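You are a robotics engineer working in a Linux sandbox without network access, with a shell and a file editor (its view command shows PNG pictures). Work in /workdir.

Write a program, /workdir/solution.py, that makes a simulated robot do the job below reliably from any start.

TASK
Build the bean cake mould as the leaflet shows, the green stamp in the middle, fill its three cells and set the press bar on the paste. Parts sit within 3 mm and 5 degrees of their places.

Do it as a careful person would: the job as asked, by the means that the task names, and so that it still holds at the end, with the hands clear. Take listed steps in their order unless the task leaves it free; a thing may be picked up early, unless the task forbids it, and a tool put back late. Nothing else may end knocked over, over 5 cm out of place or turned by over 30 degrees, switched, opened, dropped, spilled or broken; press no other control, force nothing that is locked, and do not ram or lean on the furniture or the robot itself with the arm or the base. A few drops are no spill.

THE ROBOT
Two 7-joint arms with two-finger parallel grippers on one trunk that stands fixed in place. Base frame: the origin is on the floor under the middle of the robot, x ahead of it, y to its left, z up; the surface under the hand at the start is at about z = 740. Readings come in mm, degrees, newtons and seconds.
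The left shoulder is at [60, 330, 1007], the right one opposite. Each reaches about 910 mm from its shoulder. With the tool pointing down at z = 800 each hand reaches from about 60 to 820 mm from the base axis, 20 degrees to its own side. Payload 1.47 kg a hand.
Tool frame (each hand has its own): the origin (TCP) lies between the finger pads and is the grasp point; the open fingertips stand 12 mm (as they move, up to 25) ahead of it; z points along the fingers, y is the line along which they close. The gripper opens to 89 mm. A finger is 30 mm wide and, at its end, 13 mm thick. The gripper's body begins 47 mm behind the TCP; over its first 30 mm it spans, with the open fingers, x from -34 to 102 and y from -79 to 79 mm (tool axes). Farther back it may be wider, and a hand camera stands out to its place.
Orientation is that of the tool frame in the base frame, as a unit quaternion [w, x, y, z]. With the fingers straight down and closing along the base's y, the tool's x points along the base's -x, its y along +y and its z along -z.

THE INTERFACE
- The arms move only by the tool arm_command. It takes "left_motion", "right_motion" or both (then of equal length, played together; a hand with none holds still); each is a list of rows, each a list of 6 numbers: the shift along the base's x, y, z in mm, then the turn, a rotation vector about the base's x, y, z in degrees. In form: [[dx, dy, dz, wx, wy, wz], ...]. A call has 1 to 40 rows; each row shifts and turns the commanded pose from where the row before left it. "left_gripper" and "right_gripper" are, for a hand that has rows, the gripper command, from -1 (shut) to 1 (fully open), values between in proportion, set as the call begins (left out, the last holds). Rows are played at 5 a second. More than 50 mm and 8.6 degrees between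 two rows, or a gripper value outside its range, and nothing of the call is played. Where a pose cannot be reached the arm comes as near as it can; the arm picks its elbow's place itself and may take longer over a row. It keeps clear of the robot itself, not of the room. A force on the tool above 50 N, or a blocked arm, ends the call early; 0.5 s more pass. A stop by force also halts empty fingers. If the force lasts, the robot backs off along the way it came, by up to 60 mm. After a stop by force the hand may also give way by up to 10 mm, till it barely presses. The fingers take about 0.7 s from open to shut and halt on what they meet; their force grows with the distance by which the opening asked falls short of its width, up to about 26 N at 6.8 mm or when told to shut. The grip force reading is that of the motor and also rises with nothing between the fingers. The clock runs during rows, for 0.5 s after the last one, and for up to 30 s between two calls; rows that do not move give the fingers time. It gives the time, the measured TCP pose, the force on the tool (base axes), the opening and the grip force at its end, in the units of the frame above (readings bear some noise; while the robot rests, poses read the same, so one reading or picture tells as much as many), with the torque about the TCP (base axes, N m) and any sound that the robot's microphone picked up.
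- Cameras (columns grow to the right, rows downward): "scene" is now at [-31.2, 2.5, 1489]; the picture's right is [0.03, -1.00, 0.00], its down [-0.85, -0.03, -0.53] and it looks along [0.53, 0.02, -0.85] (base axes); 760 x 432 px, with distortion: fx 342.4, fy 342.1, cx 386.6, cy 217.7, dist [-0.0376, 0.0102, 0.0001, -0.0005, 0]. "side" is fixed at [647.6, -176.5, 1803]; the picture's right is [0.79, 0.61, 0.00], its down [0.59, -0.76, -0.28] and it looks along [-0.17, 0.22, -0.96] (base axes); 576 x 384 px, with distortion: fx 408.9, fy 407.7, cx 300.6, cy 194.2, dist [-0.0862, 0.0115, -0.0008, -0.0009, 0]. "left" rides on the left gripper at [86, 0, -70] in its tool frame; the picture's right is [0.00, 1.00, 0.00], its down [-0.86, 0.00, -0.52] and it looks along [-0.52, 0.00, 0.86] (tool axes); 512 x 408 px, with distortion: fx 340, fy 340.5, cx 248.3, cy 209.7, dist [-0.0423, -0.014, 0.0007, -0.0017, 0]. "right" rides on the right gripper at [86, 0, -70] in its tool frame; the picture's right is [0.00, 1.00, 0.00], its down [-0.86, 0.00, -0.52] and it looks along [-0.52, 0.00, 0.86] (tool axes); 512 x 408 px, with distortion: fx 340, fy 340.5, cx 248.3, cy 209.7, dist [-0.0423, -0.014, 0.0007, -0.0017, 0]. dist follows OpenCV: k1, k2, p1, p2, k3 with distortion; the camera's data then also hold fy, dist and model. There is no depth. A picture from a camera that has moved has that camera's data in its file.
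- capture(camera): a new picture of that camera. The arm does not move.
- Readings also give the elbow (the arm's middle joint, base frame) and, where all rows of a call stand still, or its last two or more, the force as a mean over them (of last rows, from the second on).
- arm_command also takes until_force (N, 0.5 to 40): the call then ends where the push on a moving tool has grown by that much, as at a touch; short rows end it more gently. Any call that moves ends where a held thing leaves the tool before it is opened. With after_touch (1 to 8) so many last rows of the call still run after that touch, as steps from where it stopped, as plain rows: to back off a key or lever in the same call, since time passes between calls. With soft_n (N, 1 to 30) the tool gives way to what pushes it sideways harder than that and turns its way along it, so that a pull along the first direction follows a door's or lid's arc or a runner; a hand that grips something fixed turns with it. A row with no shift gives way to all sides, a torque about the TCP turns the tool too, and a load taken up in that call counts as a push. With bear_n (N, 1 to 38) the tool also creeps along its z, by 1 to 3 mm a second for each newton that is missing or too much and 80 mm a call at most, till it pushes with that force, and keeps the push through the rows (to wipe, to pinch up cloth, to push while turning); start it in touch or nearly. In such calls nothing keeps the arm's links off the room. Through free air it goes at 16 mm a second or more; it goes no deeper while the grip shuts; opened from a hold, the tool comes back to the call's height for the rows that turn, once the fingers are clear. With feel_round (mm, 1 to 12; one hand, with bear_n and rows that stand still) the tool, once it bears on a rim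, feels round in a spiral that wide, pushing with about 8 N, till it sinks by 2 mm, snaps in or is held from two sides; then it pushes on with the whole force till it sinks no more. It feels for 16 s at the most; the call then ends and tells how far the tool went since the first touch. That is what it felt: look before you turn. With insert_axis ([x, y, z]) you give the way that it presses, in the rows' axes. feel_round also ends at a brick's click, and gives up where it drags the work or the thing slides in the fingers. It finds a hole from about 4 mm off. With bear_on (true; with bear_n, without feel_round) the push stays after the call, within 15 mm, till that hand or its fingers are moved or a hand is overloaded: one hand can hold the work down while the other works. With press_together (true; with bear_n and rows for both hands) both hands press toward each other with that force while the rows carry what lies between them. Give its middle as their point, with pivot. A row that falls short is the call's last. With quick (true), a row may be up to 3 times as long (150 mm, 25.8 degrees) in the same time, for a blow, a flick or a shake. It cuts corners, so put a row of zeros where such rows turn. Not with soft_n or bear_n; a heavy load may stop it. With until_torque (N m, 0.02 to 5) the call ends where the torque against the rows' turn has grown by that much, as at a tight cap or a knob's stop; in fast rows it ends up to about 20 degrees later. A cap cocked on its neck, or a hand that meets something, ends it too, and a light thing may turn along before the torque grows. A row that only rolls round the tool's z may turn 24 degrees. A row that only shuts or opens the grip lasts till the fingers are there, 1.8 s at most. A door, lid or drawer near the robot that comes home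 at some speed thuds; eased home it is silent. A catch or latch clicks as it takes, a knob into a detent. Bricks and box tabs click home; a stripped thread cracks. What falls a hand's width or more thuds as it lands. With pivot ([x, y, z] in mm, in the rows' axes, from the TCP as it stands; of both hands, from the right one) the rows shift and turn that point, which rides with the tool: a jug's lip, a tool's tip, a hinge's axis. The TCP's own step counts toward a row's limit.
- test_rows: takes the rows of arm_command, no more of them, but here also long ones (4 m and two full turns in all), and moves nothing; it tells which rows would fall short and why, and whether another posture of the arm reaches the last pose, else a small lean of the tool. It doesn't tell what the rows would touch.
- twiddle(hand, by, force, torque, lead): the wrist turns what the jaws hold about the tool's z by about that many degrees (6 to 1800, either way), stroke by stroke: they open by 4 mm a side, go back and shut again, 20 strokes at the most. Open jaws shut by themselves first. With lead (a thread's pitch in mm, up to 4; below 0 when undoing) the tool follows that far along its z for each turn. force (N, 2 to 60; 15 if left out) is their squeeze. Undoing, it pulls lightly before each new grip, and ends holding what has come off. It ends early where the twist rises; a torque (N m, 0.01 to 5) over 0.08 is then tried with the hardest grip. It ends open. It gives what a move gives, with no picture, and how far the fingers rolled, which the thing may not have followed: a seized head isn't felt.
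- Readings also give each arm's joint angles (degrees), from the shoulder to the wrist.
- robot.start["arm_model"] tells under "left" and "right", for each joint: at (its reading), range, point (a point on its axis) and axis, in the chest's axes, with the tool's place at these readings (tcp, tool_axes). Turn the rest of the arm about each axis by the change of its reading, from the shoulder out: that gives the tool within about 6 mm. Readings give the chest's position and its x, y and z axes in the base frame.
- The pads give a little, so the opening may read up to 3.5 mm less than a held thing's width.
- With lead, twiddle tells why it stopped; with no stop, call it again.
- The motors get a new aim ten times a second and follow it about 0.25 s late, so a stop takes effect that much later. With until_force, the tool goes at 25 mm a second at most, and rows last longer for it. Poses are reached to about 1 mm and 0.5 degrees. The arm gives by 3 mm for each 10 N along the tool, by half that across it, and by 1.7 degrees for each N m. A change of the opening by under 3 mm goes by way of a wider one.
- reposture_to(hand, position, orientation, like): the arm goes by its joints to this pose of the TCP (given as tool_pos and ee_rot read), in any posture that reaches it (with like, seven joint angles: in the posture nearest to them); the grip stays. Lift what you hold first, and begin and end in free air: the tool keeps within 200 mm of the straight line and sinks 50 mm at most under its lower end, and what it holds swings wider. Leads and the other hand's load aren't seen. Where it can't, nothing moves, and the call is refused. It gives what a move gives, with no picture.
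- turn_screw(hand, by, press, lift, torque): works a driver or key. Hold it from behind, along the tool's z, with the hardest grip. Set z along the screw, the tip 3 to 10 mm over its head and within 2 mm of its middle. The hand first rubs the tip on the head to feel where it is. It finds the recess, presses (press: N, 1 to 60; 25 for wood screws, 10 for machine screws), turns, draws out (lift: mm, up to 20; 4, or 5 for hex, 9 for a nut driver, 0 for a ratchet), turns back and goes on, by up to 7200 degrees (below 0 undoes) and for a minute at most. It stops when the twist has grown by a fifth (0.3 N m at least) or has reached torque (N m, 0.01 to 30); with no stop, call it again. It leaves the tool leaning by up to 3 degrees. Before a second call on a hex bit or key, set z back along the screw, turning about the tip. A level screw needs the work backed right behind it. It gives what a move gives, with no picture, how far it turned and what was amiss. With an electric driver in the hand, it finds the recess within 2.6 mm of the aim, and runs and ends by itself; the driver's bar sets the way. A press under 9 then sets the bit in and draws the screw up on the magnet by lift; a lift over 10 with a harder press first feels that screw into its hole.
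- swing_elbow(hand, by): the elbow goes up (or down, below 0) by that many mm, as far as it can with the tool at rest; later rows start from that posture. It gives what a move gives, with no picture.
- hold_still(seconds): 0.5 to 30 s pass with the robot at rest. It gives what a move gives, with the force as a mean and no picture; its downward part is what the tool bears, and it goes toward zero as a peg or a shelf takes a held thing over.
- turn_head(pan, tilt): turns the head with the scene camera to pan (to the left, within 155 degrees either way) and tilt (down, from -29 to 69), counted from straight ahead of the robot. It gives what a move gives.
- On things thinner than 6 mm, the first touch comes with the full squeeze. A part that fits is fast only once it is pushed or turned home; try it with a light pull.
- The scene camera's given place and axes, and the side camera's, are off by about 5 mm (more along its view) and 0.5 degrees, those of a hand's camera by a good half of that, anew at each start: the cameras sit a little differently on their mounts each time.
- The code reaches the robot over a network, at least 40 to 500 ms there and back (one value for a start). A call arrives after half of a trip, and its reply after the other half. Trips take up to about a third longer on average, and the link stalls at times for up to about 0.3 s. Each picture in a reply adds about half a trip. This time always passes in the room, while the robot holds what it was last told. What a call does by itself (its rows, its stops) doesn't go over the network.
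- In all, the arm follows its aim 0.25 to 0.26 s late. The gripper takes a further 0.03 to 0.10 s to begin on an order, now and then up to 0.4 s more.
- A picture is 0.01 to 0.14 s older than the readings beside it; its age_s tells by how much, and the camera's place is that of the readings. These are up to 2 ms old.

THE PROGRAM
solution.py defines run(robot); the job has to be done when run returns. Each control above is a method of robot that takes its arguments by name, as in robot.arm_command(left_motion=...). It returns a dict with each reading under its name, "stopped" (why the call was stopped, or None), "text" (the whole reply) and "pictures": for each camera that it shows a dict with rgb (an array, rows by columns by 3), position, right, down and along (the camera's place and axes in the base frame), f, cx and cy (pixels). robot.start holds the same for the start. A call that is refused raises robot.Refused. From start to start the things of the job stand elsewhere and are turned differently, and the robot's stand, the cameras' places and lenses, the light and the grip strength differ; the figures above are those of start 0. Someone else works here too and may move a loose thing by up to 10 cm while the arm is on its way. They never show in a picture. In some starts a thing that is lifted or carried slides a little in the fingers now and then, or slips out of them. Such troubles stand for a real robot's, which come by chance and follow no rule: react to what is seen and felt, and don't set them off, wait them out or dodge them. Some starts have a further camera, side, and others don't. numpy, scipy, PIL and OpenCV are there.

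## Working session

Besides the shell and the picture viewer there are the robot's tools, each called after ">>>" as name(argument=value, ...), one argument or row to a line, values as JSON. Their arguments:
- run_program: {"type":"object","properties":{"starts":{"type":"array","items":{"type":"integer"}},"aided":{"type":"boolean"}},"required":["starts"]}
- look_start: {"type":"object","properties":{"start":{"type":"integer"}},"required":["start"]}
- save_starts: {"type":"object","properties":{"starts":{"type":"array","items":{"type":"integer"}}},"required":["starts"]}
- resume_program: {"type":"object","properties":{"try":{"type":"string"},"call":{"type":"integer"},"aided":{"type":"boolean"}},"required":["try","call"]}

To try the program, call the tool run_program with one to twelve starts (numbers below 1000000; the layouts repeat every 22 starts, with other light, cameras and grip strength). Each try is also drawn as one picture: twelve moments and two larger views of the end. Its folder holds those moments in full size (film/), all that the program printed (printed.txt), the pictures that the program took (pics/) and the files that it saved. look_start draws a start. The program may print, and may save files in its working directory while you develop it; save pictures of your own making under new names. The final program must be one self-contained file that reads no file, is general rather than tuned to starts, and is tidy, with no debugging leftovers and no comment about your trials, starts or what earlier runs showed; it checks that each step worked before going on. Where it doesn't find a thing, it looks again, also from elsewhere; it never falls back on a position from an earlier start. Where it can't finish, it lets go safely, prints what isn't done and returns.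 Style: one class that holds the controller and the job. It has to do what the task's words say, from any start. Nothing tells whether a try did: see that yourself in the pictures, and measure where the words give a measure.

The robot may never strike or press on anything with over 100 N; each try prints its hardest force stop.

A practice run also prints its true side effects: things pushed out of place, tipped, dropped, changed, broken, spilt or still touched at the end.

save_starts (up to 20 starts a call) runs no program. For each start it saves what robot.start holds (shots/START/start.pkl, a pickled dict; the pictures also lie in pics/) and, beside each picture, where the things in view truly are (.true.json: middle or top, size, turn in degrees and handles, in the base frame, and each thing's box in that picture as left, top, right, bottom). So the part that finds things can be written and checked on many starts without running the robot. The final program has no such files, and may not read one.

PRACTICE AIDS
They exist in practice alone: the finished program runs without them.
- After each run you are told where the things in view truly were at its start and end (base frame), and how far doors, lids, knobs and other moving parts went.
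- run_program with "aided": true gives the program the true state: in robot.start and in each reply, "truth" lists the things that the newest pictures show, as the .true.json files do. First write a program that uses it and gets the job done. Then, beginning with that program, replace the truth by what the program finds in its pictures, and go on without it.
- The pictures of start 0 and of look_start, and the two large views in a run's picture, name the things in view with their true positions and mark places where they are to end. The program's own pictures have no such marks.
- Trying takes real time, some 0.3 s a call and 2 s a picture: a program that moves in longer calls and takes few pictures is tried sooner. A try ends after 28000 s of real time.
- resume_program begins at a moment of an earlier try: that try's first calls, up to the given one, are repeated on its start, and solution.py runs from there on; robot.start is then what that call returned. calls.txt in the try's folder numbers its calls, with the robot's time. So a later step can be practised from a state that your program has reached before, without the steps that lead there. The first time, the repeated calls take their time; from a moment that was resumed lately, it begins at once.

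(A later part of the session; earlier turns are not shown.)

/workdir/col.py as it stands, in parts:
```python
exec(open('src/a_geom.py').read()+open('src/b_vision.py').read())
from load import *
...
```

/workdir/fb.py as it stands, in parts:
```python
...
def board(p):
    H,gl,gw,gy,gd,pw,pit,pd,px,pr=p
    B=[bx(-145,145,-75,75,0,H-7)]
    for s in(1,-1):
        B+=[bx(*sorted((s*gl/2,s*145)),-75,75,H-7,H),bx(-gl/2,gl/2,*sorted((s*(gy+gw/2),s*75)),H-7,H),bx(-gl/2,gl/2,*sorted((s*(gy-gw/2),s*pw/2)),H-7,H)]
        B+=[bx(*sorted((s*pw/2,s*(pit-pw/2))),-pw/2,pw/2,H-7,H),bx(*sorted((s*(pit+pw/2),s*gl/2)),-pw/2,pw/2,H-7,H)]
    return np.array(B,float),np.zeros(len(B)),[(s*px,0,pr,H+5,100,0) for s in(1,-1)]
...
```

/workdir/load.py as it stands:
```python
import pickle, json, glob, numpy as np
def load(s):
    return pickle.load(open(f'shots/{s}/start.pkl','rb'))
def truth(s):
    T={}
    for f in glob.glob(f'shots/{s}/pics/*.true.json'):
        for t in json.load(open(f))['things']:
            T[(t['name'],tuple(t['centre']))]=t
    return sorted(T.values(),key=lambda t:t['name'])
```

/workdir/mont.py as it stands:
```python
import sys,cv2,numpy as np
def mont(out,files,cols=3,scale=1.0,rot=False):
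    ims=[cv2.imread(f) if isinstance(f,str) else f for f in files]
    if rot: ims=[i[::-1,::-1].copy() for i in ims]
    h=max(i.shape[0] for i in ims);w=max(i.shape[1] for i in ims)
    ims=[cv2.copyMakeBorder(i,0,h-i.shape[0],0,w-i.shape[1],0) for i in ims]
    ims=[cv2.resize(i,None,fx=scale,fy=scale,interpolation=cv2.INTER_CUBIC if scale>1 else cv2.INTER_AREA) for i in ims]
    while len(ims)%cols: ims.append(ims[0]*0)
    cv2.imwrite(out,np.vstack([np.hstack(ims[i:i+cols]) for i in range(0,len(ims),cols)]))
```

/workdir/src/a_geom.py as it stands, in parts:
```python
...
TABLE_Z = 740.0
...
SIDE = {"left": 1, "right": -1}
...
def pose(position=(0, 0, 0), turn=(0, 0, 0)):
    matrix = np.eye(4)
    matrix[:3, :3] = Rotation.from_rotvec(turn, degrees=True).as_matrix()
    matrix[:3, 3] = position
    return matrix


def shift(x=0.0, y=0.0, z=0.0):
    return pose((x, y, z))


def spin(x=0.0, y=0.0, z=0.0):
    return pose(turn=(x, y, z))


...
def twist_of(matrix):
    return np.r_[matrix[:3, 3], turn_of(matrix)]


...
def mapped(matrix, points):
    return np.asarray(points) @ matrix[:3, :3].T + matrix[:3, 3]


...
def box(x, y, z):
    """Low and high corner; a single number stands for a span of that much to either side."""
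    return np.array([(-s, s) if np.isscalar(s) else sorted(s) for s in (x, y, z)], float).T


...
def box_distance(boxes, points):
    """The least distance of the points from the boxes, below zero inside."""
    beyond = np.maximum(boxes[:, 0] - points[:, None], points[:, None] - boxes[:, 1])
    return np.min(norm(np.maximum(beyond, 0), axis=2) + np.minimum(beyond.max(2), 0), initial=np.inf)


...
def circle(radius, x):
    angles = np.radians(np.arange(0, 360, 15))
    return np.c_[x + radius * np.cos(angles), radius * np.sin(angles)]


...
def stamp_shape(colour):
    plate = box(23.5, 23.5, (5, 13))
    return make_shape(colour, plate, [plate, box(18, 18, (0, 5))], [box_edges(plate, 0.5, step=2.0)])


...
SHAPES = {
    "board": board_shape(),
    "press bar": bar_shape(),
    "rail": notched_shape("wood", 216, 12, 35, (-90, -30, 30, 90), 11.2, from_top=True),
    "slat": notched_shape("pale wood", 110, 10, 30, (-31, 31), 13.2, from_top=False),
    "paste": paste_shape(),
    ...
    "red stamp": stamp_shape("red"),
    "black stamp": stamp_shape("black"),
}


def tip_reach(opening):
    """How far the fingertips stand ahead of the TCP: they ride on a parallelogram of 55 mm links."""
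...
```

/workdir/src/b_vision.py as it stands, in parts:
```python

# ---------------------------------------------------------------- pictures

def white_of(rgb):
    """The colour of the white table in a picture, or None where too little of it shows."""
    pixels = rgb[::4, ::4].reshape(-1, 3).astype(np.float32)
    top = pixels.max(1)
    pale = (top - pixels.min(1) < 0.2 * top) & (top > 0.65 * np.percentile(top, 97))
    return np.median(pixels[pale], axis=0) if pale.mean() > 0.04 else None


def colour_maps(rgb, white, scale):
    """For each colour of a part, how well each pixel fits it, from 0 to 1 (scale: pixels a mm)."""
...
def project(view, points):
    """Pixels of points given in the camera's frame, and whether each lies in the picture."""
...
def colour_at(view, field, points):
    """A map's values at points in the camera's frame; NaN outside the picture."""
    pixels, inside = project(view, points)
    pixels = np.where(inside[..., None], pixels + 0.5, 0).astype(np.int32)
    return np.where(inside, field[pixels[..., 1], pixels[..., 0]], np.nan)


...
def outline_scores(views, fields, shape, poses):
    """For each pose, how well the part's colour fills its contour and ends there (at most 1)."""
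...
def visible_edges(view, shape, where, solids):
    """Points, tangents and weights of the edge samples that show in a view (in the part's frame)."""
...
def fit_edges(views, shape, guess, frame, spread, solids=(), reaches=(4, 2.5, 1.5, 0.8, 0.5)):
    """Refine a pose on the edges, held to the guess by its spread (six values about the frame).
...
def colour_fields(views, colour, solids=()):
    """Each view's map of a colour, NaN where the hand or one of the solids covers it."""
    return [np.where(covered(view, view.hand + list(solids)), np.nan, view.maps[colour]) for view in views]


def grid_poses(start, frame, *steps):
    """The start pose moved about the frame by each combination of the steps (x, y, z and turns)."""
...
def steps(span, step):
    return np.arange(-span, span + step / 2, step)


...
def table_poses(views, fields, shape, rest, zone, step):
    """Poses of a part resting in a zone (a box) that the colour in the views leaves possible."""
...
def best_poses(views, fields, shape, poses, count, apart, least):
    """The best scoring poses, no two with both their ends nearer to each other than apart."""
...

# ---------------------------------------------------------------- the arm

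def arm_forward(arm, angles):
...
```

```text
left s0 True [ 524.8  292.5 1065.3] [-3.5, 7.4, 6.7, 90.3, 2.9, 93.6, -161.9] [   2.9    7.6   -0.2   90.1    3.7   93.8 -162.5] 6.3
left s1 True [ 661.4  220.9 1027.3] [9.8, 28.5, 0.7, 68.5, -0.2, 83.1, -134.8] [  10.3   28.4    0.    68.7   -0.    82.9 -134.7] 6.6
left s2 True [ 631.6   19.1 1010.2] [26.2, 40.3, 4.5, 52.6, -3.0, 87.3, -160.2] [  28.5   40.     0.    53.1   -0.    87.  -161.5] 5.5
right c0 True [511.8  -5.1 934.6] [31.9, 17.9, 4.2, 99.3, -1.3, 62.9, -148.6] [  35.7   18.     0.    99.2   -0.    62.8 -149.3] 10.9
right c1 True [570.   15.1 953.5] [30.7, 23.1, -1.0, 91.4, 15.6, 58.9, -67.5] [ 29.4  23.2   0.6  91.3  14.9  58.8 -67.1] 6.3
right c2 True [586.3 -92.3 929.4] [21.1, 20.8, -0.2, 96.9, 11.4, 60.8, 95.4] [20.6 20.9  0.2 96.8 11.2 60.9 95.5] 8.0
right c3 True [501.6 -39.5 892.8] [-27.0, 15.7, 62.0, 125.0, -25.5, 34.9, -158.5] [  -5.1    9.5   39.2  125.8  -12.9   32.4 -167. ] 9.9
right s0 True [ 524.8 -292.5 1065.3] [0.8, 7.6, 2.0, 90.1, 3.5, 93.8, -162.3] [   2.9    7.6   -0.2   90.     3.6   93.8 -162.5] 6.3
right s1 True [ 661.4 -220.9 1027.3] [8.3, 28.6, 3.0, 68.6, -1.5, 82.9, -134.0] [  10.3   28.5    0.    68.6   -0.    82.9 -134.7] 5.2
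right s2 True [ 631.6  -19.1 1010.2] [27.2, 39.9, 2.7, 53.3, -1.9, 86.8, -160.7] [  28.5   40.     0.    53.    -0.    87.  -161.5] 5.2

start 21: the program ran to its end; ended at 131 s after 81 calls; force stops 0; side effects: none; picture: runs/008_start21/film.png
truly, at the start (base frame, mm): mould board middle [480.0, -98.0, 796.0], turned -98.0 degrees; mould rail middle [442.0, 179.0, 757.0], turned -93.0 degrees; mould rail middle [477.0, 193.0, 757.0], turned -90.0 degrees; cross slat middle [531.0, 222.0, 755.0], turned -120.0 degrees; cross slat middle [703.0, 328.0, 755.0], turned 177.0 degrees; cross slat middle [619.0, 202.0, 755.0], turned 85.0 degrees; cross slat middle [587.0, 109.0, 755.0], turned -19.0 degrees; flower stamp middle [417.0, -512.0, 748.0], turned -99.0 degrees; ring stamp middle [433.0, -327.0, 748.0], turned -119.0 degrees; lattice stamp middle [439.0, -440.0, 748.0], turned -80.0 degrees; bean paste block middle [548.0, -419.0, 761.0], turned 73.0 degrees; bean paste block middle [610.0, -564.0, 757.0], turned -159.0 degrees; bean paste block middle [646.0, -381.0, 757.0], turned -147.0 degrees; press bar middle [657.0, -190.0, 765.0], turned -98.0 degrees; paste tray middle [547.0, -426.0, 744.0], turned -87.0 degrees
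truly, at the end (base frame, mm): mould board middle [480.0, -98.0, 796.0], turned -98.0 degrees; mould rail middle [442.0, 179.0, 757.0], turned -93.0 degrees; mould rail middle [477.0, 193.0, 757.0], turned -90.0 degrees; cross slat middle [531.0, 222.0, 755.0], turned -120.0 degrees; cross slat middle [703.0, 328.0, 755.0], turned 177.0 degrees; cross slat middle [619.0, 202.0, 755.0], turned 85.0 degrees; cross slat middle [587.0, 109.0, 755.0], turned -19.0 degrees; flower stamp middle [417.0, -512.0, 748.0], turned -99.0 degrees; ring stamp middle [433.0, -327.0, 748.0], turned -119.0 degrees; lattice stamp middle [439.0, -440.0, 748.0], turned -80.0 degrees; bean paste block middle [548.0, -419.0, 761.0], turned 73.0 degrees; bean paste block middle [610.0, -564.0, 757.0], turned -159.0 degrees; bean paste block middle [646.0, -381.0, 757.0], turned -147.0 degrees; press bar middle [657.0, -190.0, 765.0], turned -98.0 degrees; leaflet middle [845.0, -131.0, 873.0], turned -89.0 degrees; bean dumpling pack middle [454.0, 655.0, 749.0], turned -86.0 degrees
3139 [array([480. , -90. , 740. ,   0. ,   0. ,  80.7])]
left c0 True [421.8 -84.9 934.6] [45.5, 17.0, 3.9, 100.6, -1.3, 62.6, -135.1] [  48.9   16.9    0.   100.9   -0.    62.2 -136.1] 8.3
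left c1 True [ 480.  -105.1  953.5] [43.0, 19.1, -0.4, 97.8, 13.8, 53.5, -54.6] [ 41.9  19.1   0.8  97.9  13.4  53.5 -54.5] 7.1
left c2 True [496.3   2.3 929.4] [34.2, 13.5, -0.6, 107.6, 11.5, 55.4, 107.2] [ 33.4  13.4   0.3 107.8  11.1  55.2 107.6] 8.7
left c3 True [411.6 -50.5 892.8] [32.8, 6.2, 15.7, 127.6, -11.7, 32.7, -153.0] [  48.8    5.9   -0.4  127.6   -8.7   32.5 -154.8] 10.9
left s0 True [ 434.8  202.5 1065.3] [15.5, -7.5, -0.4, 107.6, 6.0, 90.3, -150.4] [  15.7   -7.5   -0.6  107.6    5.9   90.3 -150.4] 6.7
left s1 True [ 571.4  130.9 1027.3] [18.8, 14.1, 3.1, 89.3, -0.9, 76.8, -123.1] [  21.3   13.9    0.    89.6   -0.    76.5 -123.7] 7.6
left s2 True [ 541.6  -70.9 1010.2] [38.6, 32.4, 2.1, 65.4, -1.3, 82.4, -149.6] [  39.8   32.2    0.    65.6   -0.    82.2 -150.2] 6.0
right c0 True [421.8 -95.1 934.6] [27.7, -5.2, 5.3, 128.4, 0.5, 56.7, -152.2] [  33.    -5.1    0.   128.2   -0.    56.9 -152. ] 15.1
right c1 True [480.  -74.9 953.5] [22.3, 0.5, 3.8, 121.0, 17.0, 53.1, -73.7] [ 26.6   0.4  -0.4 121.2  16.9  52.9 -73.5] 7.1
right c2 True [ 496.3 -182.3  929.4] [14.8, 0.1, -0.3, 123.9, 11.8, 55.7, 87.6] [ 15.1   0.1  -0.6 123.8  12.1  55.9  87.7] 8.7
right c3 True [ 411.6 -129.5  892.8] [1.7, -17.2, 29.2, 150.7, 15.8, 30.2, 168.1] [  0.3 -17.4  30.5 150.7  17.2  30.4 167. ] 7.3
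right s0 True [ 434.8 -382.5 1065.3] [33.2, -12.3, -37.4, 109.3, -4.8, 92.2, -167.5] [  35.4  -12.5  -39.3  109.2   -5.3   92.3 -167. ] 12.2
right s1 True [ 571.4 -310.9 1027.3] [8.3, 6.4, -6.6, 99.4, 0.9, 74.2, -143.6] [   2.1    6.4    0.    99.3   -0.    74.3 -142.9] 6.4
right s2 True [ 519.1 -113.1  964.3] [19.9, 0.8, 6.5, 119.3, -3.9, 50.3, -161.3] [  26.3    0.8    0.   119.3   -3.6   50.4 -161.6] 6.0
```

```bash
cd /workdir && cat > dev.py <<'E'
import pickle,glob,sys,time,numpy as np,cv2
np.set_printoptions(precision=2,suppress=True,linewidth=200)
exec(''.join(open('/workdir/src/'+f).read() for f in ('a_geom.py','b_vision.py','path.py')),globals())
from mont import mont
import load
NAMES={'mould board':'board','mould rail':'rail','cross slat':'slat','flower stamp':'red stamp','ring stamp':'green stamp','lattice stamp':'black stamp','bean paste block':'paste','press bar':'press bar'}
def remap(v,white=None):
    v.rgb=v.rgb.astype(np.float32)
    w=white_of(v.rgb)
    if w is None: w=white
    d=(v.given[2,3]-TABLE_Z-15)/max(0.5,-v.given[2,2])
    v.maps=colour_maps(v.rgb,w,v.focal[0]/max(d,100)); v.white=w
    return v
def survey(s):
    d=glob.glob(f'/workdir/runs/00[678]_start{s}')[0]
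    views,T,b=pickle.load(open(d+'/views.pkl','rb'))
    views={k:remap(v,np.full(3,180.)) for k,v in views.items() if v is not None}
    TT={}
    for t in T+load.truth(s): TT[t['name'],tuple(np.round(t['centre'],0))]=t
    return views,list(TT.values()),b
def tpose(t):
    c=np.array(t['centre'],float); c[2]-=t['size'][2]/2
    return pose(c,(0,0,t['yaw']))
def draw(v,items,scale=1,crop=None):
    im=cv2.resize(np.clip(v.rgb,0,255).astype(np.uint8)[:,:,::-1],None,fx=scale,fy=scale,interpolation=cv2.INTER_CUBIC)
    allp=[]
    for shape,w,*rest in items:
        if isinstance(shape,str): shape=SHAPES[shape]
        p,_,_=visible_edges(v,shape,w,v.hand+(rest[0] if rest else []))
        if not len(p): continue
        px=(project(v,mapped(inv(v.pose)@w,p))[0]+0.5)*scale-0.5
        allp.append(px)
        for q in px: cv2.circle(im,tuple(np.round(q).astype(int)),0 if scale<3 else 1,(0,255,0) if shape.colour!='green' else (0,0,255),-1)
    if crop and allp:
        p=allp[0]; lo=np.maximum(p.min(0)-crop,0).astype(int); hi=(p.max(0)+crop).astype(int)
        im=im[lo[1]:hi[1],lo[0]:hi[0]]
    return im[::-1,::-1].copy()
E
cat > t1.py <<'E'
from dev import *
out={}
for s in range(22):
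    views,T,b=survey(s)
    tb=tpose([t for t in T if t['name']=='mould board'][0])
    if tb[1,0]<0: tb=tb@spin(z=180)
    sh=SHAPES['board']
    for hand in SIDE:
        vs=[v for k,v in views.items() if k.startswith(hand+'c')]
        t0=time.time()
        seen=[];sup=[]
        for v in vs:
            g=grid_poses(b,b,steps(21,3),steps(21,3),0,0,0,steps(4.5,1.5))
            g=best_poses([v],colour_fields([v],'wood'),sh,g,1,10,0.3)[0]
            w,su=fit_edges([v],sh,g,g,(10,10,10,2,2,3),reaches=(8,5,3,1.5,0.8,0.5))
            seen.append(inv(v.pose)@w); sup.append(su)
        def res(p):
            m,w=pose(p[:3],p[3:6]),b@pose(p[6:9],p[9:])
            e=[twist_of(inv(w)@v.given@m@l)/(0.4,0.4,0.4,.15,.15,.15) for v,l in zip(vs,seen)]
            return np.r_[np.concatenate(e),p[:6]/(2,2,4,.4,.4,.4),p[8:11]/(1,.1,.1)]
        r=least_squares(res,np.zeros(12))
        w=b@pose(r.x[6:9],r.x[9:])
        out[s,hand]=pose(r.x[:3],r.x[3:6]),w
        print(s,hand,np.array(sup),r.x[:6],twist_of(inv(tb)@w),round(r.cost,1),round(time.time()-t0,1))
pickle.dump(out,open('calib_all.pkl','wb'))
E
python t1.py; python -c "
from dev import *
print(survey(1)[1][0])"
```

```text
0 left [1. 1. 1. 1.] [-0.54 -3.32 -5.27  0.08 -0.17 -0.03] [ 0.61  1.08  0.31  0.03 -0.02 -0.3 ] 3.0 0.9
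0 right [0.99 0.99 1.   0.99] [ 2.28  0.85  0.39  0.05 -0.24 -0.08] [ 0.19  0.34  0.65 -0.01 -0.04  0.03] 3.4 0.9
1 left [1.   1.   0.99] [-0.52 -1.81 -1.09 -0.36  0.19 -0.09] [-0.41  0.46  0.15 -0.01 -0.02 -0.44] 1.9 0.7
1 right [1.   1.   0.99 1.  ] [ 0.22 -1.26 -0.27  0.01 -0.53 -0.  ] [-0.26 -0.25  0.34 -0.03  0.   -0.38] 2.7 0.8
2 left [1.  1.  1.  0.7] [ 2.6  -0.73  5.76  0.04 -0.26  0.16] [-0.67 -0.85  2.2  -0.09  0.01  0.08] 142.4 0.9
2 right [0.99 1.   0.99 0.99] [ 2.08  0.15  5.02  0.15  0.2  -0.09] [-0.05 -0.09  0.39  0.02  0.04  0.21] 4.3 0.9
3 left [1. 1. 1. 1.] [ 1.68 -2.64 -1.81 -0.   -0.01 -0.05] [ 0.27 -0.01  0.2   0.   -0.05  0.12] 3.0 0.9
3 right [1. 1. 1. 1.] [ 1.65 -1.08  1.85  0.17 -0.15 -0.07] [-0.07 -0.03  0.73 -0.05 -0.06 -0.2 ] 2.6 0.9
4 left [1.   1.   0.99] [-0.96 -1.71  3.82  0.05  0.21  0.14] [ 0.02 -0.7   0.37 -0.01 -0.01  0.32] 1.8 0.7
4 right [1. 1. 1. 1.] [ 1.51 -2.08 -1.65 -0.28  0.05 -0.03] [ 0.2   0.02  0.54  0.   -0.    0.39] 3.2 0.9
5 left [1.   0.99 1.   1.  ] [ 0.17 -0.14  2.55  0.02 -0.03  0.06] [ 0.02 -0.22  0.3   0.04 -0.01  0.19] 1.8 0.9
5 right [1.   0.97 1.   1.  ] [ 1.66 -0.34 -0.95 -0.03  0.38  0.02] [ 0.35  0.56  0.4   0.02 -0.03  0.01] 2.0 0.9
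6 left [1. 1. 1. 1.] [-0.31  2.49  5.15  0.07 -0.12  0.05] [ 0.68 -0.62  0.04  0.01 -0.01  0.03] 2.7 0.8
6 right [1.   1.   0.97 1.  ] [ 1.41 -0.22  3.13  0.04 -0.   -0.08] [ 0.32 -0.09  0.4  -0.01 -0.02 -0.06] 1.7 0.6
7 left [0.97 1.   1.   0.97] [ 2.2   1.04  1.81 -0.18 -0.1  -0.24] [-0.63  0.38 -0.05 -0.02  0.01  0.26] 2.1 1.0
7 right [0.92 1.   0.98 0.93] [ 0.94 -0.51  0.68  0.24  0.09  0.19] [ 0.32 -0.23  0.55 -0.08  0.01 -0.01] 3.0 1.0
8 left [1. 1. 1. 1.] [ 1.48  0.4   3.86  0.06  0.11 -0.21] [-0.12  0.08  0.54  0.   -0.04 -0.01] 2.6 0.9
8 right [0.99 1.   1.   1.  ] [ 1.67 -0.56 -3.78  0.09  0.17 -0.24] [ 0.4  -0.66  0.48  0.02 -0.05  0.  ] 3.3 0.9
9 left [1.   0.69 1.   1.  ] [ -2.66   7.17 -12.96  -0.18   0.12  -0.23] [-7.08 -2.91  7.93  0.03 -0.07  0.1 ] 431.0 0.9
9 right [0.99 1.   0.99 0.99] [ 1.34  0.86  0.47 -0.32 -0.1  -0.1 ] [ 0.44 -0.19  0.26 -0.02 -0.08 -0.02] 3.3 0.9
10 left [1.   1.   1.   0.94] [-3.14 -0.14  0.32  0.11 -0.34  0.01] [ 0.31 -0.16 -0.03 -0.    0.02 -0.38] 2.8 0.9
10 right [0.94 1.   1.   0.96] [-0.74  1.28 -0.49 -0.27 -0.09  0.04] [ 0.36  0.7   0.36 -0.    0.01 -0.56] 2.2 0.9
11 left [1. 1. 1. 1.] [-0.72 -2.24  2.62  0.19 -0.19 -0.26] [-0.17 -0.31  0.57 -0.05  0.01 -0.21] 2.6 0.8
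11 right [0.99 1.   1.   1.  ] [ 0.86 -1.12 -1.62 -0.18  0.11 -0.01] [ 0.55  0.38  0.36 -0.03  0.01 -0.36] 1.9 0.6
12 left [0.98 1.   1.   0.99] [-0.9   0.12 -2.16 -0.24  0.15  0.16] [ 0.5   0.59  0.12  0.03 -0.01  0.24] 2.2 0.6
12 right [0.99 1.   1.   0.95] [ 3.07 -1.47  0.99  0.19  0.22 -0.18] [ 0.11  0.07  0.57  0.02 -0.03  0.13] 3.0 0.6
13 left [1.   1.   0.99 1.  ] [-1.3  -1.34  2.4  -0.11 -0.19 -0.08] [ 0.48 -0.26  0.48 -0.01 -0.04 -0.09] 2.3 0.6
13 right [1. 1. 1. 1.] [ 0.8  -0.67  2.36  0.1   0.18  0.06] [ 0.31 -0.87  0.37 -0.05 -0.04 -0.16] 1.7 0.6
14 left [1.   1.   1.   0.99] [-1.11  0.6   2.36 -0.11 -0.18 -0.1 ] [ 0.    0.49  0.09  0.    0.01 -0.21] 1.5 0.6
14 right [1.   1.   0.99 1.  ] [ 3.34 -2.01 -3.81 -0.01  0.2  -0.1 ] [-0.37 -0.28  0.47 -0.    0.03 -0.03] 5.2 0.6
15 left [1.   1.   0.99 1.  ] [-1.59 -1.88 -3.11  0.14 -0.02 -0.05] [-0.25 -0.26  0.22  0.01  0.03  0.33] 4.3 0.9
15 right [0.99 1.   1.   1.  ] [ 0.6   1.05 -1.13  0.09 -0.05 -0.01] [-0.64 -0.31  0.48 -0.01  0.03  0.01] 2.0 0.9
16 left [0.99 1.   0.99 0.99] [ 1.17 -1.22  5.65  0.09  0.   -0.05] [-0.31  0.11  0.44 -0.02 -0.03  0.22] 2.9 0.9
16 right [1.   1.   0.99 1.  ] [-0.13 -0.71  0.78  0.04  0.04  0.23] [ 0.48 -0.49  0.55 -0.06 -0.03  0.06] 2.3 0.9
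17 left [1. 1. 1. 1.] [-0.88 -2.09 -5.37  0.13  0.06 -0.04] [-0.94  0.27  0.22 -0.02  0.03  0.27] 2.7 0.9
17 right [1.   1.   0.99] [1.78 1.92 2.9  0.01 0.14 0.11] [-0.22 -0.25  0.25 -0.04  0.    0.23] 2.6 0.7
18 left [1. 1. 1. 1.] [-0.97 -2.77 -3.43  0.01 -0.05  0.06] [-0.6  -0.71  0.57 -0.01  0.    0.2 ] 2.6 0.9
18 right [1. 1. 1. 1.] [ 1.63  3.14  8.31 -0.17 -0.05 -0.12] [ 0.12  0.17  0.46 -0.04 -0.    0.16] 5.0 1.0
19 left [0.99 1.   1.   1.  ] [-1.01  1.58  3.98 -0.22 -0.16 -0.2 ] [-0.39 -0.64  0.14 -0.02 -0.03  0.25] 2.6 0.9
19 right [1.   1.   1.   0.99] [ 1.42 -0.33 -1.   -0.06  0.14  0.02] [-0.12  0.24  0.64 -0.04 -0.05  0.09] 4.3 0.9
20 left [0.98 1.   0.98 0.99] [-0.09  2.08 -7.18 -0.18  0.06 -0.1 ] [ 0.11  0.56 -0.22 -0.01 -0.03 -0.16] 4.1 0.7
20 right [0.98 0.99 0.99 0.99] [ 0.81 -1.26 -1.04 -0.06 -0.02  0.11] [ 0.34 -0.03  0.49 -0.02 -0.05 -0.24] 2.7 0.6
21 left [1.   1.   0.69 1.  ] [ 8.63  3.04  1.63 -0.62 -1.13  1.56] [ 7.5  -3.7  -2.08 -0.21 -0.04 -1.82] 1205.5 0.7
21 right [1. 1. 1. 1.] [ 0.58 -0.75 -1.68  0.27  0.12  0.1 ] [-0.09 -0.29  0.02 -0.02 -0.02  0.05] 1.6 0.8
{'name': 'mould board', 'centre': [529.0, 28.0, 796.0], 'size': [290.0, 150.0, 112.0], 'yaw': -88.0, 'tilt': 0, 'foot_top_z': [740.0, 852.0]}
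```

```bash
cd /workdir && cat > t2.py <<'E'
from dev import *
cal=pickle.load(open('calib_all.pkl','rb'))
ims=[]
for s,k in ((1,'scene'),(1,'lefts2'),(15,'scene'),(18,'rights2')):
    views,T,b=survey(s)
    t=[t for t in T if t['name']=='leaflet'][0]
    print(t)
    L=tpose(t)@spin(z=90)  # x away from robot
    v=views[k]
    if k!='scene': v.pose=v.given@cal[s,k[:-2]][0]
    u,w=np.meshgrid(np.arange(240,-240,-1.),np.arange(300,-20,-1.))
    hx=t['size'][1]/2; ang=np.arctan2(hx,t['size'][2])
    P=np.stack([-hx+w*np.sin(ang),u,w*np.cos(ang)],-1)
    px,ins=project(v,mapped(inv(v.pose)@L,P.reshape(-1,3)))
    im=cv2.remap(v.rgb,px.reshape(*u.shape,2).astype(np.float32),None,cv2.INTER_LINEAR)
    ims.append(im.astype(np.uint8)[:,:,::-1].copy())
mont('pics/m.png',ims,2,1.0)
E
python t2.py
```

```text
{'name': 'leaflet', 'centre': [900.0, -54.0, 873.0], 'size': [420.0, 193.0, 265.0], 'yaw': -90.0, 'tilt': 0, 'foot_top_z': [740.0, 1005.0]}
{'name': 'leaflet', 'centre': [900.0, -54.0, 873.0], 'size': [420.0, 193.0, 265.0], 'yaw': -90.0, 'tilt': 0, 'foot_top_z': [740.0, 1005.0]}
{'name': 'leaflet', 'centre': [872.0, 187.0, 873.0], 'size': [420.0, 193.0, 265.0], 'yaw': -88.0, 'tilt': 0, 'foot_top_z': [740.0, 1005.0]}
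{'name': 'leaflet', 'centre': [872.0, 4.0, 873.0], 'size': [420.0, 193.0, 265.0], 'yaw': -88.0, 'tilt': 0, 'foot_top_z': [740.0, 1005.0]}
```

View /workdir/pics/m.png

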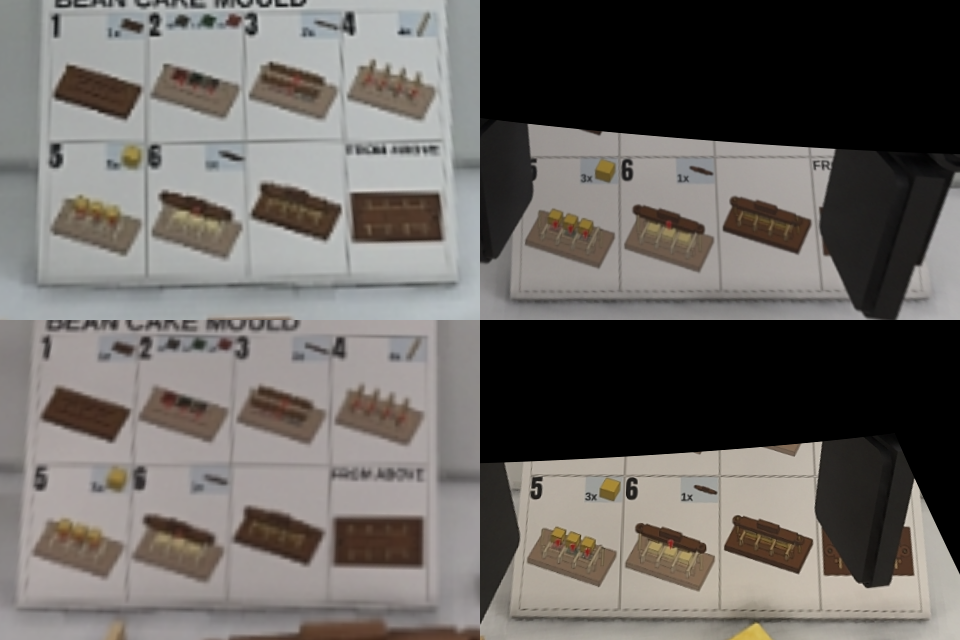

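```bash
cd /workdir && cat > t3.py <<'E'
from dev import *
cal=pickle.load(open('calib_all.pkl','rb'))
def page(u,w,slope): return np.c_[w*np.sin(np.radians(slope)),u,w*np.cos(np.radians(slope))]
def template(slope,w0,w1):
    cells=np.array(list(product((-147,-49,49,147),(w0,w1))))
    def around(offs): 
        p=(cells[:,None]+np.array(offs)).reshape(-1,2); return page(p[:,0],p[:,1],slope)
    return around([(0,-8),(-28,-8),(28,3),(-12,-16),(12,-5),(0,8)]),around([(0,45),(0,-38),(-49,25),(49,-25),(-49,-35),(49,40)])
def score(vs,poses,pos,neg):
    tot=0
    for v in vs:
        f=colour_fields([v],'wood')[0]
        loc=inv(v.pose)@poses
        a=colour_at(v,f,pos@loc[:,:3,:3].transpose(0,2,1)+loc[:,None,:3,3]); b=colour_at(v,f,neg@loc[:,:3,:3].transpose(0,2,1)+loc[:,None,:3,3])
        tot=tot+np.nansum(a-0.5,1)+np.nansum(0.5-b,1)
    return tot/(len(pos)+len(neg))*2
for s in (0,1,15,18):
    views,T,b=survey(s)
    t=[t for t in T if t['name']=='leaflet'][0]
    L=tpose(t)@spin(z=90)@shift(-96.5)
    best=[]
    vs=[]
    for k,v in views.items():
        if k[-2:]=='s2': v.pose=v.given@cal[s,k[:-2]][0]; vs.append(v)
    vs.append(views['scene'])
    for slope in (20,24,28,32):
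        for w0 in range(50,80,4):
            for w1 in range(170,215,4):
                best.append((score(vs,L[None],*template(slope,w0,w1))[0],slope,w0,w1))
    print(s,sorted(best)[::-1][:3])
E
python t3.py
```

```text
0 [(np.float32(1.6740862), 28, 54, 186), (np.float32(1.6706444), 32, 58, 186), (np.float32(1.667406), 24, 54, 190)]
1 [(np.float32(1.3605719), 24, 74, 210), (np.float32(1.3605719), 24, 74, 206), (np.float32(1.3579942), 20, 78, 206)]
15 [(np.float32(1.5593204), 20, 78, 202), (np.float32(1.558732), 20, 78, 198), (np.float32(1.5485264), 24, 78, 198)]
18 [(np.float32(1.426191), 32, 66, 194), (np.float32(1.4202766), 32, 74, 194), (np.float32(1.4192911), 32, 62, 194)]
```

```bash
cd /workdir && cat > t2.py <<'E'
from dev import *
cal=pickle.load(open('calib_all.pkl','rb'))
ims=[]
for s in range(22):
    views,T,b=survey(s)
    t=[t for t in T if t['name']=='leaflet'][0]
    print(s,t['size'],end=';')
    if s not in (0,1,3,5,18,20): continue
    L=tpose(t)@spin(z=90)  # x away from robot
    v=views['scene']
    u,w=np.meshgrid(np.arange(240,-240,-1.),np.arange(340,-20,-1.))
    hx=t['size'][1]/2; ang=np.radians(26)
    P=np.stack([-hx+w*np.sin(ang),u,w*np.cos(ang)],-1)
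    px,ins=project(v,mapped(inv(v.pose)@L,P.reshape(-1,3)))
    im=cv2.remap(v.rgb,px.reshape(*u.shape,2).astype(np.float32),None,cv2.INTER_LINEAR)
    ims.append(im.astype(np.uint8)[:,:,::-1].copy())
mont('pics/m.png',ims,3,0.6)
E
python t2.py
```

```text
0 [420.0, 193.0, 265.0];1 [420.0, 193.0, 265.0];2 [420.0, 193.0, 265.0];3 [420.0, 193.0, 265.0];4 [420.0, 193.0, 265.0];5 [420.0, 193.0, 265.0];6 [420.0, 193.0, 265.0];7 [420.0, 193.0, 265.0];8 [420.0, 193.0, 265.0];9 [420.0, 193.0, 265.0];10 [420.0, 193.0, 265.0];11 [420.0, 193.0, 265.0];12 [420.0, 193.0, 265.0];13 [420.0, 193.0, 265.0];14 [420.0, 193.0, 265.0];15 [420.0, 193.0, 265.0];16 [420.0, 193.0, 265.0];17 [420.0, 193.0, 265.0];18 [420.0, 193.0, 265.0];19 [420.0, 193.0, 265.0];20 [420.0, 193.0, 265.0];21 [420.0, 193.0, 265.0];
```

View /workdir/pics/m.png

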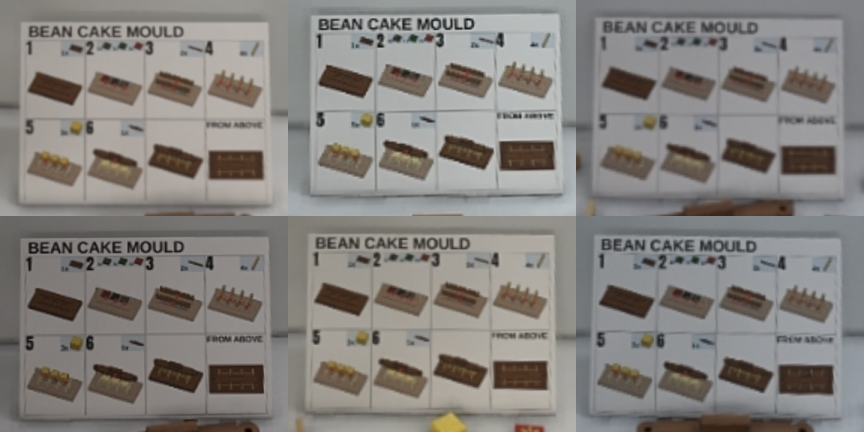

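```bash
cd /workdir && python - <<'E'
s=open('src/b_vision.py').read()
new='''def best_fit(views, shape, guesses, spread, solids, reaches=(4, 2.5, 1.5, 0.8, 0.5)):
    """The edge fit with the most support from several guesses, and that support."""
    best = None, 0.0
    for guess in guesses:
        fit = fit_edges(views, shape, guess, guess @ shift(*shape.middle), spread, solids, reaches)
        best = max(best, fit, key=lambda one: one[1])
        if best[1] > 0.93:
            break
    return best


def fit_near(views, shape, guess, solids, span, turn, spread):
    """Search and fit a part within span mm and turn degrees of a guess, in the plane that it rests on."""
    fields = colour_fields(views, shape.colour, solids)
    frame = shift(*mapped(guess, shape.middle))
    across, round_z = steps(span, max(1.0, span / 7)), steps(turn, turn / 4)
    poses = grid_poses(guess, frame, across, across, 0, 0, 0, round_z)
    return best_fit(views, shape, best_poses(views, fields, shape, poses, 5, 4, 0.3), spread, solids)


def find_parts(views, kind, zone, solids, count, rest=np.eye(4)):
    """Poses of up to count parts of a kind that rest in a zone, the clearest first."""
    shape = SHAPES[kind]
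    fields = colour_fields(views, shape.colour, solids)
    poses = table_poses(views, fields, shape, rest, zone, 5.0)
    found = []
    for guess in best_poses(views, fields, shape, poses, 2 * count + 3, 22, 0.4):
        where, support = fit_near(views, shape, guess, solids, 4, 6, RESTING)
        if support > 0.6:
            score = support * outline_scores(views, fields, shape, where[None])[0]
            found += [(score, where)] * int(score > 0.4)
    kept = []
    for score, where in sorted(found, key=lambda one: -one[0]):
        if all(box_distance(shape.boxes, mapped(inv(other) @ where, shape.points)) > 0 for _, other in kept):
            kept.append((score, where))
    return kept[:count + 2]


def find_leaflet(views, board):
    """The leaflet's pose behind the board, known by its two rows of four brown drawings, or None."""
    def on_page(offsets):
        across, up = (np.array(list(product((-147, -49, 49, 147), (66, 196))))[:, None] + offsets).reshape(-1, 2).T
        return mapped(spin(y=LEAFLET_SLOPE), np.c_[0 * up, across, up])

    drawn = on_page([(0, -8), (-28, -8), (28, 3), (-12, -16), (12, -5), (0, 8)])
    blank = on_page([(0, 45), (0, -38), (-49, 25), (49, -25), (-49, -35), (49, 40)])
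    points, signs = np.r_[drawn, blank], np.repeat([1, -1], len(drawn))
    fields = colour_fields(views, "wood")
    best = shift(board[0, 3] + 260, board[1, 3], TABLE_Z)
    for reach, step in ((1.0, 12), (0.08, 3)):
        poses = grid_poses(best, best, steps(180 * reach, step), steps(300 * reach, step), 0, 0, 0, steps(2.5 * step, step / 2))
        scores = 0
        for view, field in zip(views, fields):
            local = inv(view.pose) @ poses
            values = colour_at(view, field, points @ local[:, :3, :3].transpose(0, 2, 1) + local[:, None, :3, 3])
            scores = scores + np.nansum((2 * values - 1) * signs, axis=1) / len(points)
        best = poses[scores.argmax()]
    return best, scores.max()


# ---------------------------------------------------------------- the arm
'''
s=s.replace('# ---------------------------------------------------------------- the arm\n',new)
s=s.replace('''# ---------------------------------------------------------------- pictures
''','''# ---------------------------------------------------------------- pictures

RESTING = (5, 5, 2, 0.2, 0.2, 5)
''')
open('src/b_vision.py','w').write(s)
s=open('src/a_geom.py').read()
s=s.replace('''    "black stamp": stamp_shape("black"),
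}
''','''    "black stamp": stamp_shape("black"),
}
LEAFLET_SLOPE = 26.0
LEAFLET_BOXES = np.array([box((z * np.tan(np.radians(LEAFLET_SLOPE)), 193), 210, (z, z + 30)) for z in range(0, 265, 30)])
''')
open('src/a_geom.py','w').write(s)
E
cat > t1.py <<'E'
from dev import *
out={}
for s in range(22):
    views,T,b=survey(s)
    sh=SHAPES['board']
    for hand in SIDE:
        vs=[v for k,v in views.items() if k.startswith(hand+'c')]
        seen=[];sup=[]
        g=b
        for i,v in enumerate(vs):
            w,su=fit_near([v],sh,g,[],21 if i==0 else 10,4 if i==0 else 1.5,(10,10,10,2,2,3))
            if i==0: g=w
            seen.append(inv(v.pose)@w); sup.append(su)
        def res(p):
            m,w=pose(p[:3],p[3:6]),b@pose(p[6:9],p[9:])
            e=[twist_of(inv(w)@v.given@m@l)/(0.4,0.4,0.4,.15,.15,.15) for v,l in zip(vs,seen)]
            return np.r_[np.concatenate(e),p[:6]/(2,2,4,.4,.4,.4),p[8:11]/(1,.1,.1)]
        r=least_squares(res,np.zeros(12))
        w=b@pose(r.x[6:9],r.x[9:])
        out[s,hand]=pose(r.x[:3],r.x[3:6]),w
        if min(sup)<0.9 or r.cost>6: print(s,hand,np.array(sup),r.x[:6],round(r.cost,1))
pickle.dump(out,open('calib_all.pkl','wb'))
E
python t1.py
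cat > t3.py <<'E'
from dev import *
cal=pickle.load(open('calib_all.pkl','rb'))
for s in map(int,sys.argv[1:]):
    t0=time.time()
    views,T,b=survey(s)
    for k,v in views.items():
        if k!='scene': v.pose=v.given@cal[s,k[:-2]][0]
    b=cal[s,'left'][1]
    t=[t for t in T if t['name']=='leaflet'][0]
    L=tpose(t)@spin(z=90)@shift(-96.5)
    w,sc=find_leaflet([views[k] for k in ('scene','lefts2','rights2')],b)
    print(s,'leaflet',twist_of(inv(L)@w)[[0,1,5]].round(0),round(sc,2),end=' | ')
    solids=[(b,SHAPES['board'].boxes,1.0),(w,LEAFLET_BOXES,-10)]
    c=b[:3,3]
    for kind,n,vk,zone in [('press bar',1,['lefts2','rights2'],((c[0]+80,c[0]+330),(c[1]-200,c[1]+200))),
        ('rail',2,['lefts0','lefts1'],((c[0]-200,c[0]+380),(c[1],c[1]+560))),('slat',4,['lefts0','lefts1','lefts2'],((c[0]-200,c[0]+380),(c[1],c[1]+560)))]+[
        (k,3 if k=='paste' else 1,['rights0','rights1','rights2'],((c[0]-200,c[0]+380),(c[1]-560,c[1]+20))) for k in ('paste','red stamp','green stamp','black stamp')]:
        f=find_parts([views[k] for k in vk],kind,box(*zone,(TABLE_Z,TABLE_Z)),solids,n)
        tr=[tpose(t) for t in T if NAMES.get(t['name'])==kind]
        o=[]
        for sc,p in f:
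            d=[twist_of(inv(q)@p) for q in tr]; d=min(d,key=lambda e:norm(e[:2])); per=90 if kind[-5:] in('stamp','paste') else 180
            ya=(d[5]+per/2)%per-per/2
            o.append(f'{sc:.2f}'+(f'({d[0]:.1f},{d[1]:.1f},{d[2]:.1f},{ya:.1f})' if norm(d[:3])>2.2 or abs(ya)>1.5 else ''))
        print(kind[:5],' '.join(o),'MISSING'*(len(f)<n),end=' | ')
        solids+=[(p,SHAPES[kind].boxes,1.0) for sc,p in f[:n]]
    print(round(time.time()-t0))
E
export OMP_NUM_THREADS=1 OPENBLAS_NUM_THREADS=1; python t3.py 0 1 2 3 4 5 6 7 8 9 10 > o1.txt & python t3.py 11 12 13 14 15 16 17 18 19 20 21 > o2.txt; wait; cat o1.txt o2.txt
```

```text
9 left [1. 1. 1. 1.] [ 0.73 -2.81 -9.55 -0.05  0.06 -0.13] 6.2
0 leaflet [-0.  6.  3.] 1.85 | press 0.66  | rail 0.89 0.71(12.1,-0.2,-1.8,0.3)  | slat 0.94 0.93 0.90 0.90 0.45(-257.4,-54.6,-0.1,25.6)  | paste 0.97 0.94 0.83  | red s  MISSING | green 0.98  | black 0.71  | 15
1 leaflet [ 9. -8.  2.] 1.43 | press 0.60  | rail 0.84 0.82  | slat 0.91 0.91 0.90 0.87  | paste 0.97(1.0,0.5,-1.9,0.2) 0.93 0.75  | red s  MISSING | green  MISSING | black 0.55  | 16
2 leaflet [ -4. -10.   3.] 1.55 | press 0.63  | rail 0.90 0.87  | slat 0.89 0.83 0.83 0.76 0.43(-20.7,33.7,0.1,7.1)  | paste 0.97 0.94 0.89  | red s  MISSING | green 0.93  | black 0.58  | 17
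3 leaflet [-0.  3.  1.] 1.54 | press 0.71  | rail 0.89 0.79  | slat 0.92 0.84(-0.7,0.9,-3.4,0.2) 0.84 0.80(2.2,-2.5,-2.6,0.4)  | paste 0.97 0.96 0.94  | red s  MISSING | green 0.96  | black 0.66  | 17
4 leaflet [-2.  1.  4.] 1.71 | press 0.76  | rail 0.85 0.81  | slat 0.99 0.88 0.84 0.82  | paste 0.95 0.94 0.90  | red s  MISSING | green  MISSING | black 0.63  | 16
5 leaflet [ 0. -0.  5.] 1.62 | press 0.68  | rail 0.90 0.81  | slat 0.88 0.88 0.87 0.87  | paste 0.97(0.2,-0.4,-2.4,0.3) 0.89(0.0,0.4,-2.2,-0.3) 0.89  | red s  MISSING | green 0.99  | black 0.61  | 17
6 leaflet [2. 3. 4.] 1.66 | press 0.66(0.3,0.9,-2.5,-0.3)  | rail 0.87 0.77  | slat 0.94 0.88 0.86 0.84  | paste 0.99 0.98 0.98  | red s  MISSING | green 0.92  | black 0.77  | 17
7 leaflet [ -4. -11.   4.] 1.82 | press 0.49  | rail 0.86(1.5,-1.7,-1.0,0.1) 0.79  | slat 0.97 0.88(0.1,-0.5,-2.3,0.5) 0.87(0.9,0.4,-2.8,-0.2) 0.87(-0.1,-0.2,-3.7,0.5)  | paste 1.00(0.5,0.0,-3.0,0.3) 0.99 0.92  | red s  MISSING | green  MISSING | black 0.88(-0.9,0.9,-5.3,0.4)  | 15
8 leaflet [-2. -2.  4.] 1.61 | press 0.70  | rail 0.91 0.86  | slat 0.96 0.94 0.94 0.90(1.5,2.4,1.4,0.1)  | paste 0.98 0.98 0.96  | red s  MISSING | green 0.98  | black 0.51  | 13
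9 leaflet [2. 2. 4.] 1.9 | press 0.55(0.2,0.3,-2.2,0.2)  | rail 0.97 0.83  | slat 0.90(0.3,0.9,-2.7,0.6) 0.90(1.0,0.8,-4.3,0.5) 0.88(0.4,0.0,-2.2,-0.2) 0.87(0.5,-0.5,-2.5,0.2)  | paste 0.98 0.94 0.93  | red s  MISSING | green  MISSING | black 0.59  | 16
10 leaflet [-2. -4.  4.] 1.71 | press 0.68  | rail 1.00 0.96  | slat 1.00 0.90 0.88 0.87  | paste 0.98(0.2,0.6,-3.0,0.4) 0.98(0.4,1.5,-2.9,-0.1) 0.84  | red s  MISSING | green 0.99  | black 0.92  | 11
11 leaflet [2. 6. 2.] 1.5 | press 0.67  | rail 0.89 0.82  | slat 0.97 0.87 0.85 0.85 0.42(28.3,157.8,-1.4,-1.9)  | paste 1.00 0.99 0.98  | red s  MISSING | green 0.95  | black 0.65  | 14
12 leaflet [3. 5. 5.] 1.71 | press 0.63(-0.5,-0.2,-2.5,-0.2)  | rail 0.90 0.68(11.6,-0.7,-0.8,0.5)  | slat 0.94 0.93(0.7,-1.4,-1.8,0.7) 0.85 0.83(0.8,-0.9,-2.6,-0.1)  | paste 0.99 0.98 0.97  | red s  MISSING | green 1.00  | black 0.58  | 15
13 leaflet [-3.  6.  4.] 1.56 | press 0.63  | rail 0.84 0.81  | slat 0.91 0.87 0.86 0.86  | paste 1.00 0.98(-2.5,0.9,-2.9,0.3) 0.98  | red s  MISSING | green 0.99  | black 0.91(1.1,0.7,-2.6,0.5)  | 18
14 leaflet [2. 2. 3.] 1.69 | press 0.74  | rail 0.95 0.89  | slat 0.90 0.88(0.3,2.2,0.2,-0.6) 0.87(-1.4,-1.8,1.2,-0.5) 0.85  | paste 0.96 0.95(-0.4,1.1,-2.0,0.1) 0.92(0.3,0.0,-3.9,-0.1)  | red s  MISSING | green 0.91  | black 0.54  | 15
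15 leaflet [2. 0. 4.] 1.77 | press 0.67(0.1,0.6,-2.2,0.7)  | rail 0.82 0.66(-11.9,1.4,0.2,-0.2)  | slat 0.88 0.87 0.86(-0.2,-0.2,-2.5,0.6) 0.82(1.0,-0.2,-2.1,-0.0)  | paste 0.99 0.99 0.98  | red s  MISSING | green 0.95  | black  MISSING | 16
16 leaflet [2. 1. 5.] 1.66 | press 0.60  | rail 0.86 0.83  | slat 0.93 0.91 0.85 0.85 0.41(-127.5,5.5,-0.0,87.0)  | paste 0.95 0.91 0.82  | red s  MISSING | green 0.88  | black 0.77  | 18
17 leaflet [ -5. -10.   4.] 1.62 | press 0.69(0.3,0.8,-2.8,-0.5)  | rail 0.91 0.84  | slat 0.92 0.90 0.89(-1.0,-0.0,-2.1,0.2) 0.83  | paste 0.97 0.96 0.95  | red s  MISSING | green 0.93  | black 0.92(-1.2,-0.1,-2.4,0.1)  | 21
18 leaflet [0. 3. 3.] 1.6 | press 0.74  | rail 0.94 0.86  | slat 0.91 0.90 0.86 0.85  | paste 0.97 0.95 0.90(-0.1,0.0,-2.5,1.0)  | red s  MISSING | green 0.94  | black 0.62  | 16
19 leaflet [1. 1. 3.] 1.62 | press 0.64  | rail 0.88 0.85  | slat 0.94 0.93 0.93 0.89  | paste 1.00 0.98 0.94  | red s  MISSING | green 0.92  | black 0.54  | 16
20 leaflet [2. 5. 3.] 1.95 | press 0.54  | rail 0.95 0.90  | slat 0.86 0.83(-1.5,0.2,-2.0,0.3) 0.83(0.9,0.6,-2.2,-0.1) 0.77(-0.2,0.1,-2.8,-0.3)  | paste 0.94 0.93 0.88  | red s  MISSING | green  MISSING | black 0.62  | 12
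21 leaflet [-3.  0.  4.] 1.68 | press 0.67  | rail 0.86 0.68(12.7,-0.4,-1.6,0.2)  | slat 0.93 0.91 0.90 0.89  | paste 0.97 0.96 0.95  | red s  MISSING | green  MISSING | black 0.54  | 17
```

```bash
cd /workdir && cat > t4.py <<'E'
from dev import *
cal=pickle.load(open('calib_all.pkl','rb'))
ims=[]
for s in (1,7,15):
    views,T,b=survey(s)
    for k,v in views.items():
        if k!='scene': v.pose=v.given@cal[s,k[:-2]][0]
    v=views['rights0']
    for kind in ('red stamp','green stamp','black stamp'):
        p=[tpose(t) for t in T if NAMES.get(t['name'])==kind][0]
        c=project(v,mapped(inv(v.pose)@p,[[0,0,13]]))[0][0].astype(int)
        sl=np.s_[max(0,c[1]-36):c[1]+36,max(0,c[0]-36):c[0]+36]
        hsv=cv2.cvtColor(v.rgb[sl]/v.white.astype(np.float32),cv2.COLOR_RGB2HSV)
        e=project(v,mapped(inv(v.pose)@p,[[20,20,13]]))[0][0].round().astype(int)
        f=colour_fields([v],SHAPES[kind].colour)
        print(s,kind,cv2.cvtColor(v.rgb/v.white.astype(np.float32),cv2.COLOR_RGB2HSV)[e[1],e[0]],outline_scores([v],f,SHAPES[kind],p[None]),fit_edges([v],SHAPES[kind],p,p,RESTING)[1],len(table_poses([v],f,SHAPES[kind],np.eye(4),box((p[0,3]-40,p[0,3]+40),(p[1,3]-40,p[1,3]+40),(740,740)),5)))
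        ims.append(v.rgb[sl].astype(np.uint8)[:,:,::-1].copy()); ims.append(np.repeat((v.maps[SHAPES[kind].colour][sl]*255).astype(np.uint8)[...,None],3,2))
mont('pics/m.png',ims,6,2.0)
E
python t4.py
```

```text
1 red stamp [358.43   0.46   0.93] [1.] 0.963718820861678 79
1 green stamp [124.6    0.4    0.48] [0.97] 0.9750566893424036 365
1 black stamp [235.69   0.07   0.53] [0.67] 0.9750566893424036 217
7 red stamp [358.29   0.48   0.96] [1.] 0.8435374149659864 47
7 green stamp [136.2    0.42   0.55] [0.81] 0.891156462585034 6
7 black stamp [231.53   0.08   0.3 ] [0.88] 0.9977324263038548 158
15 red stamp [352.63   0.32   1.07] [1.] 0.9518072289156626 59
15 green stamp [133.69   0.42   0.57] [1.] 0.9478458049886621 251
15 black stamp [227.95   0.09   0.73] [0.37] 1.0 277
```

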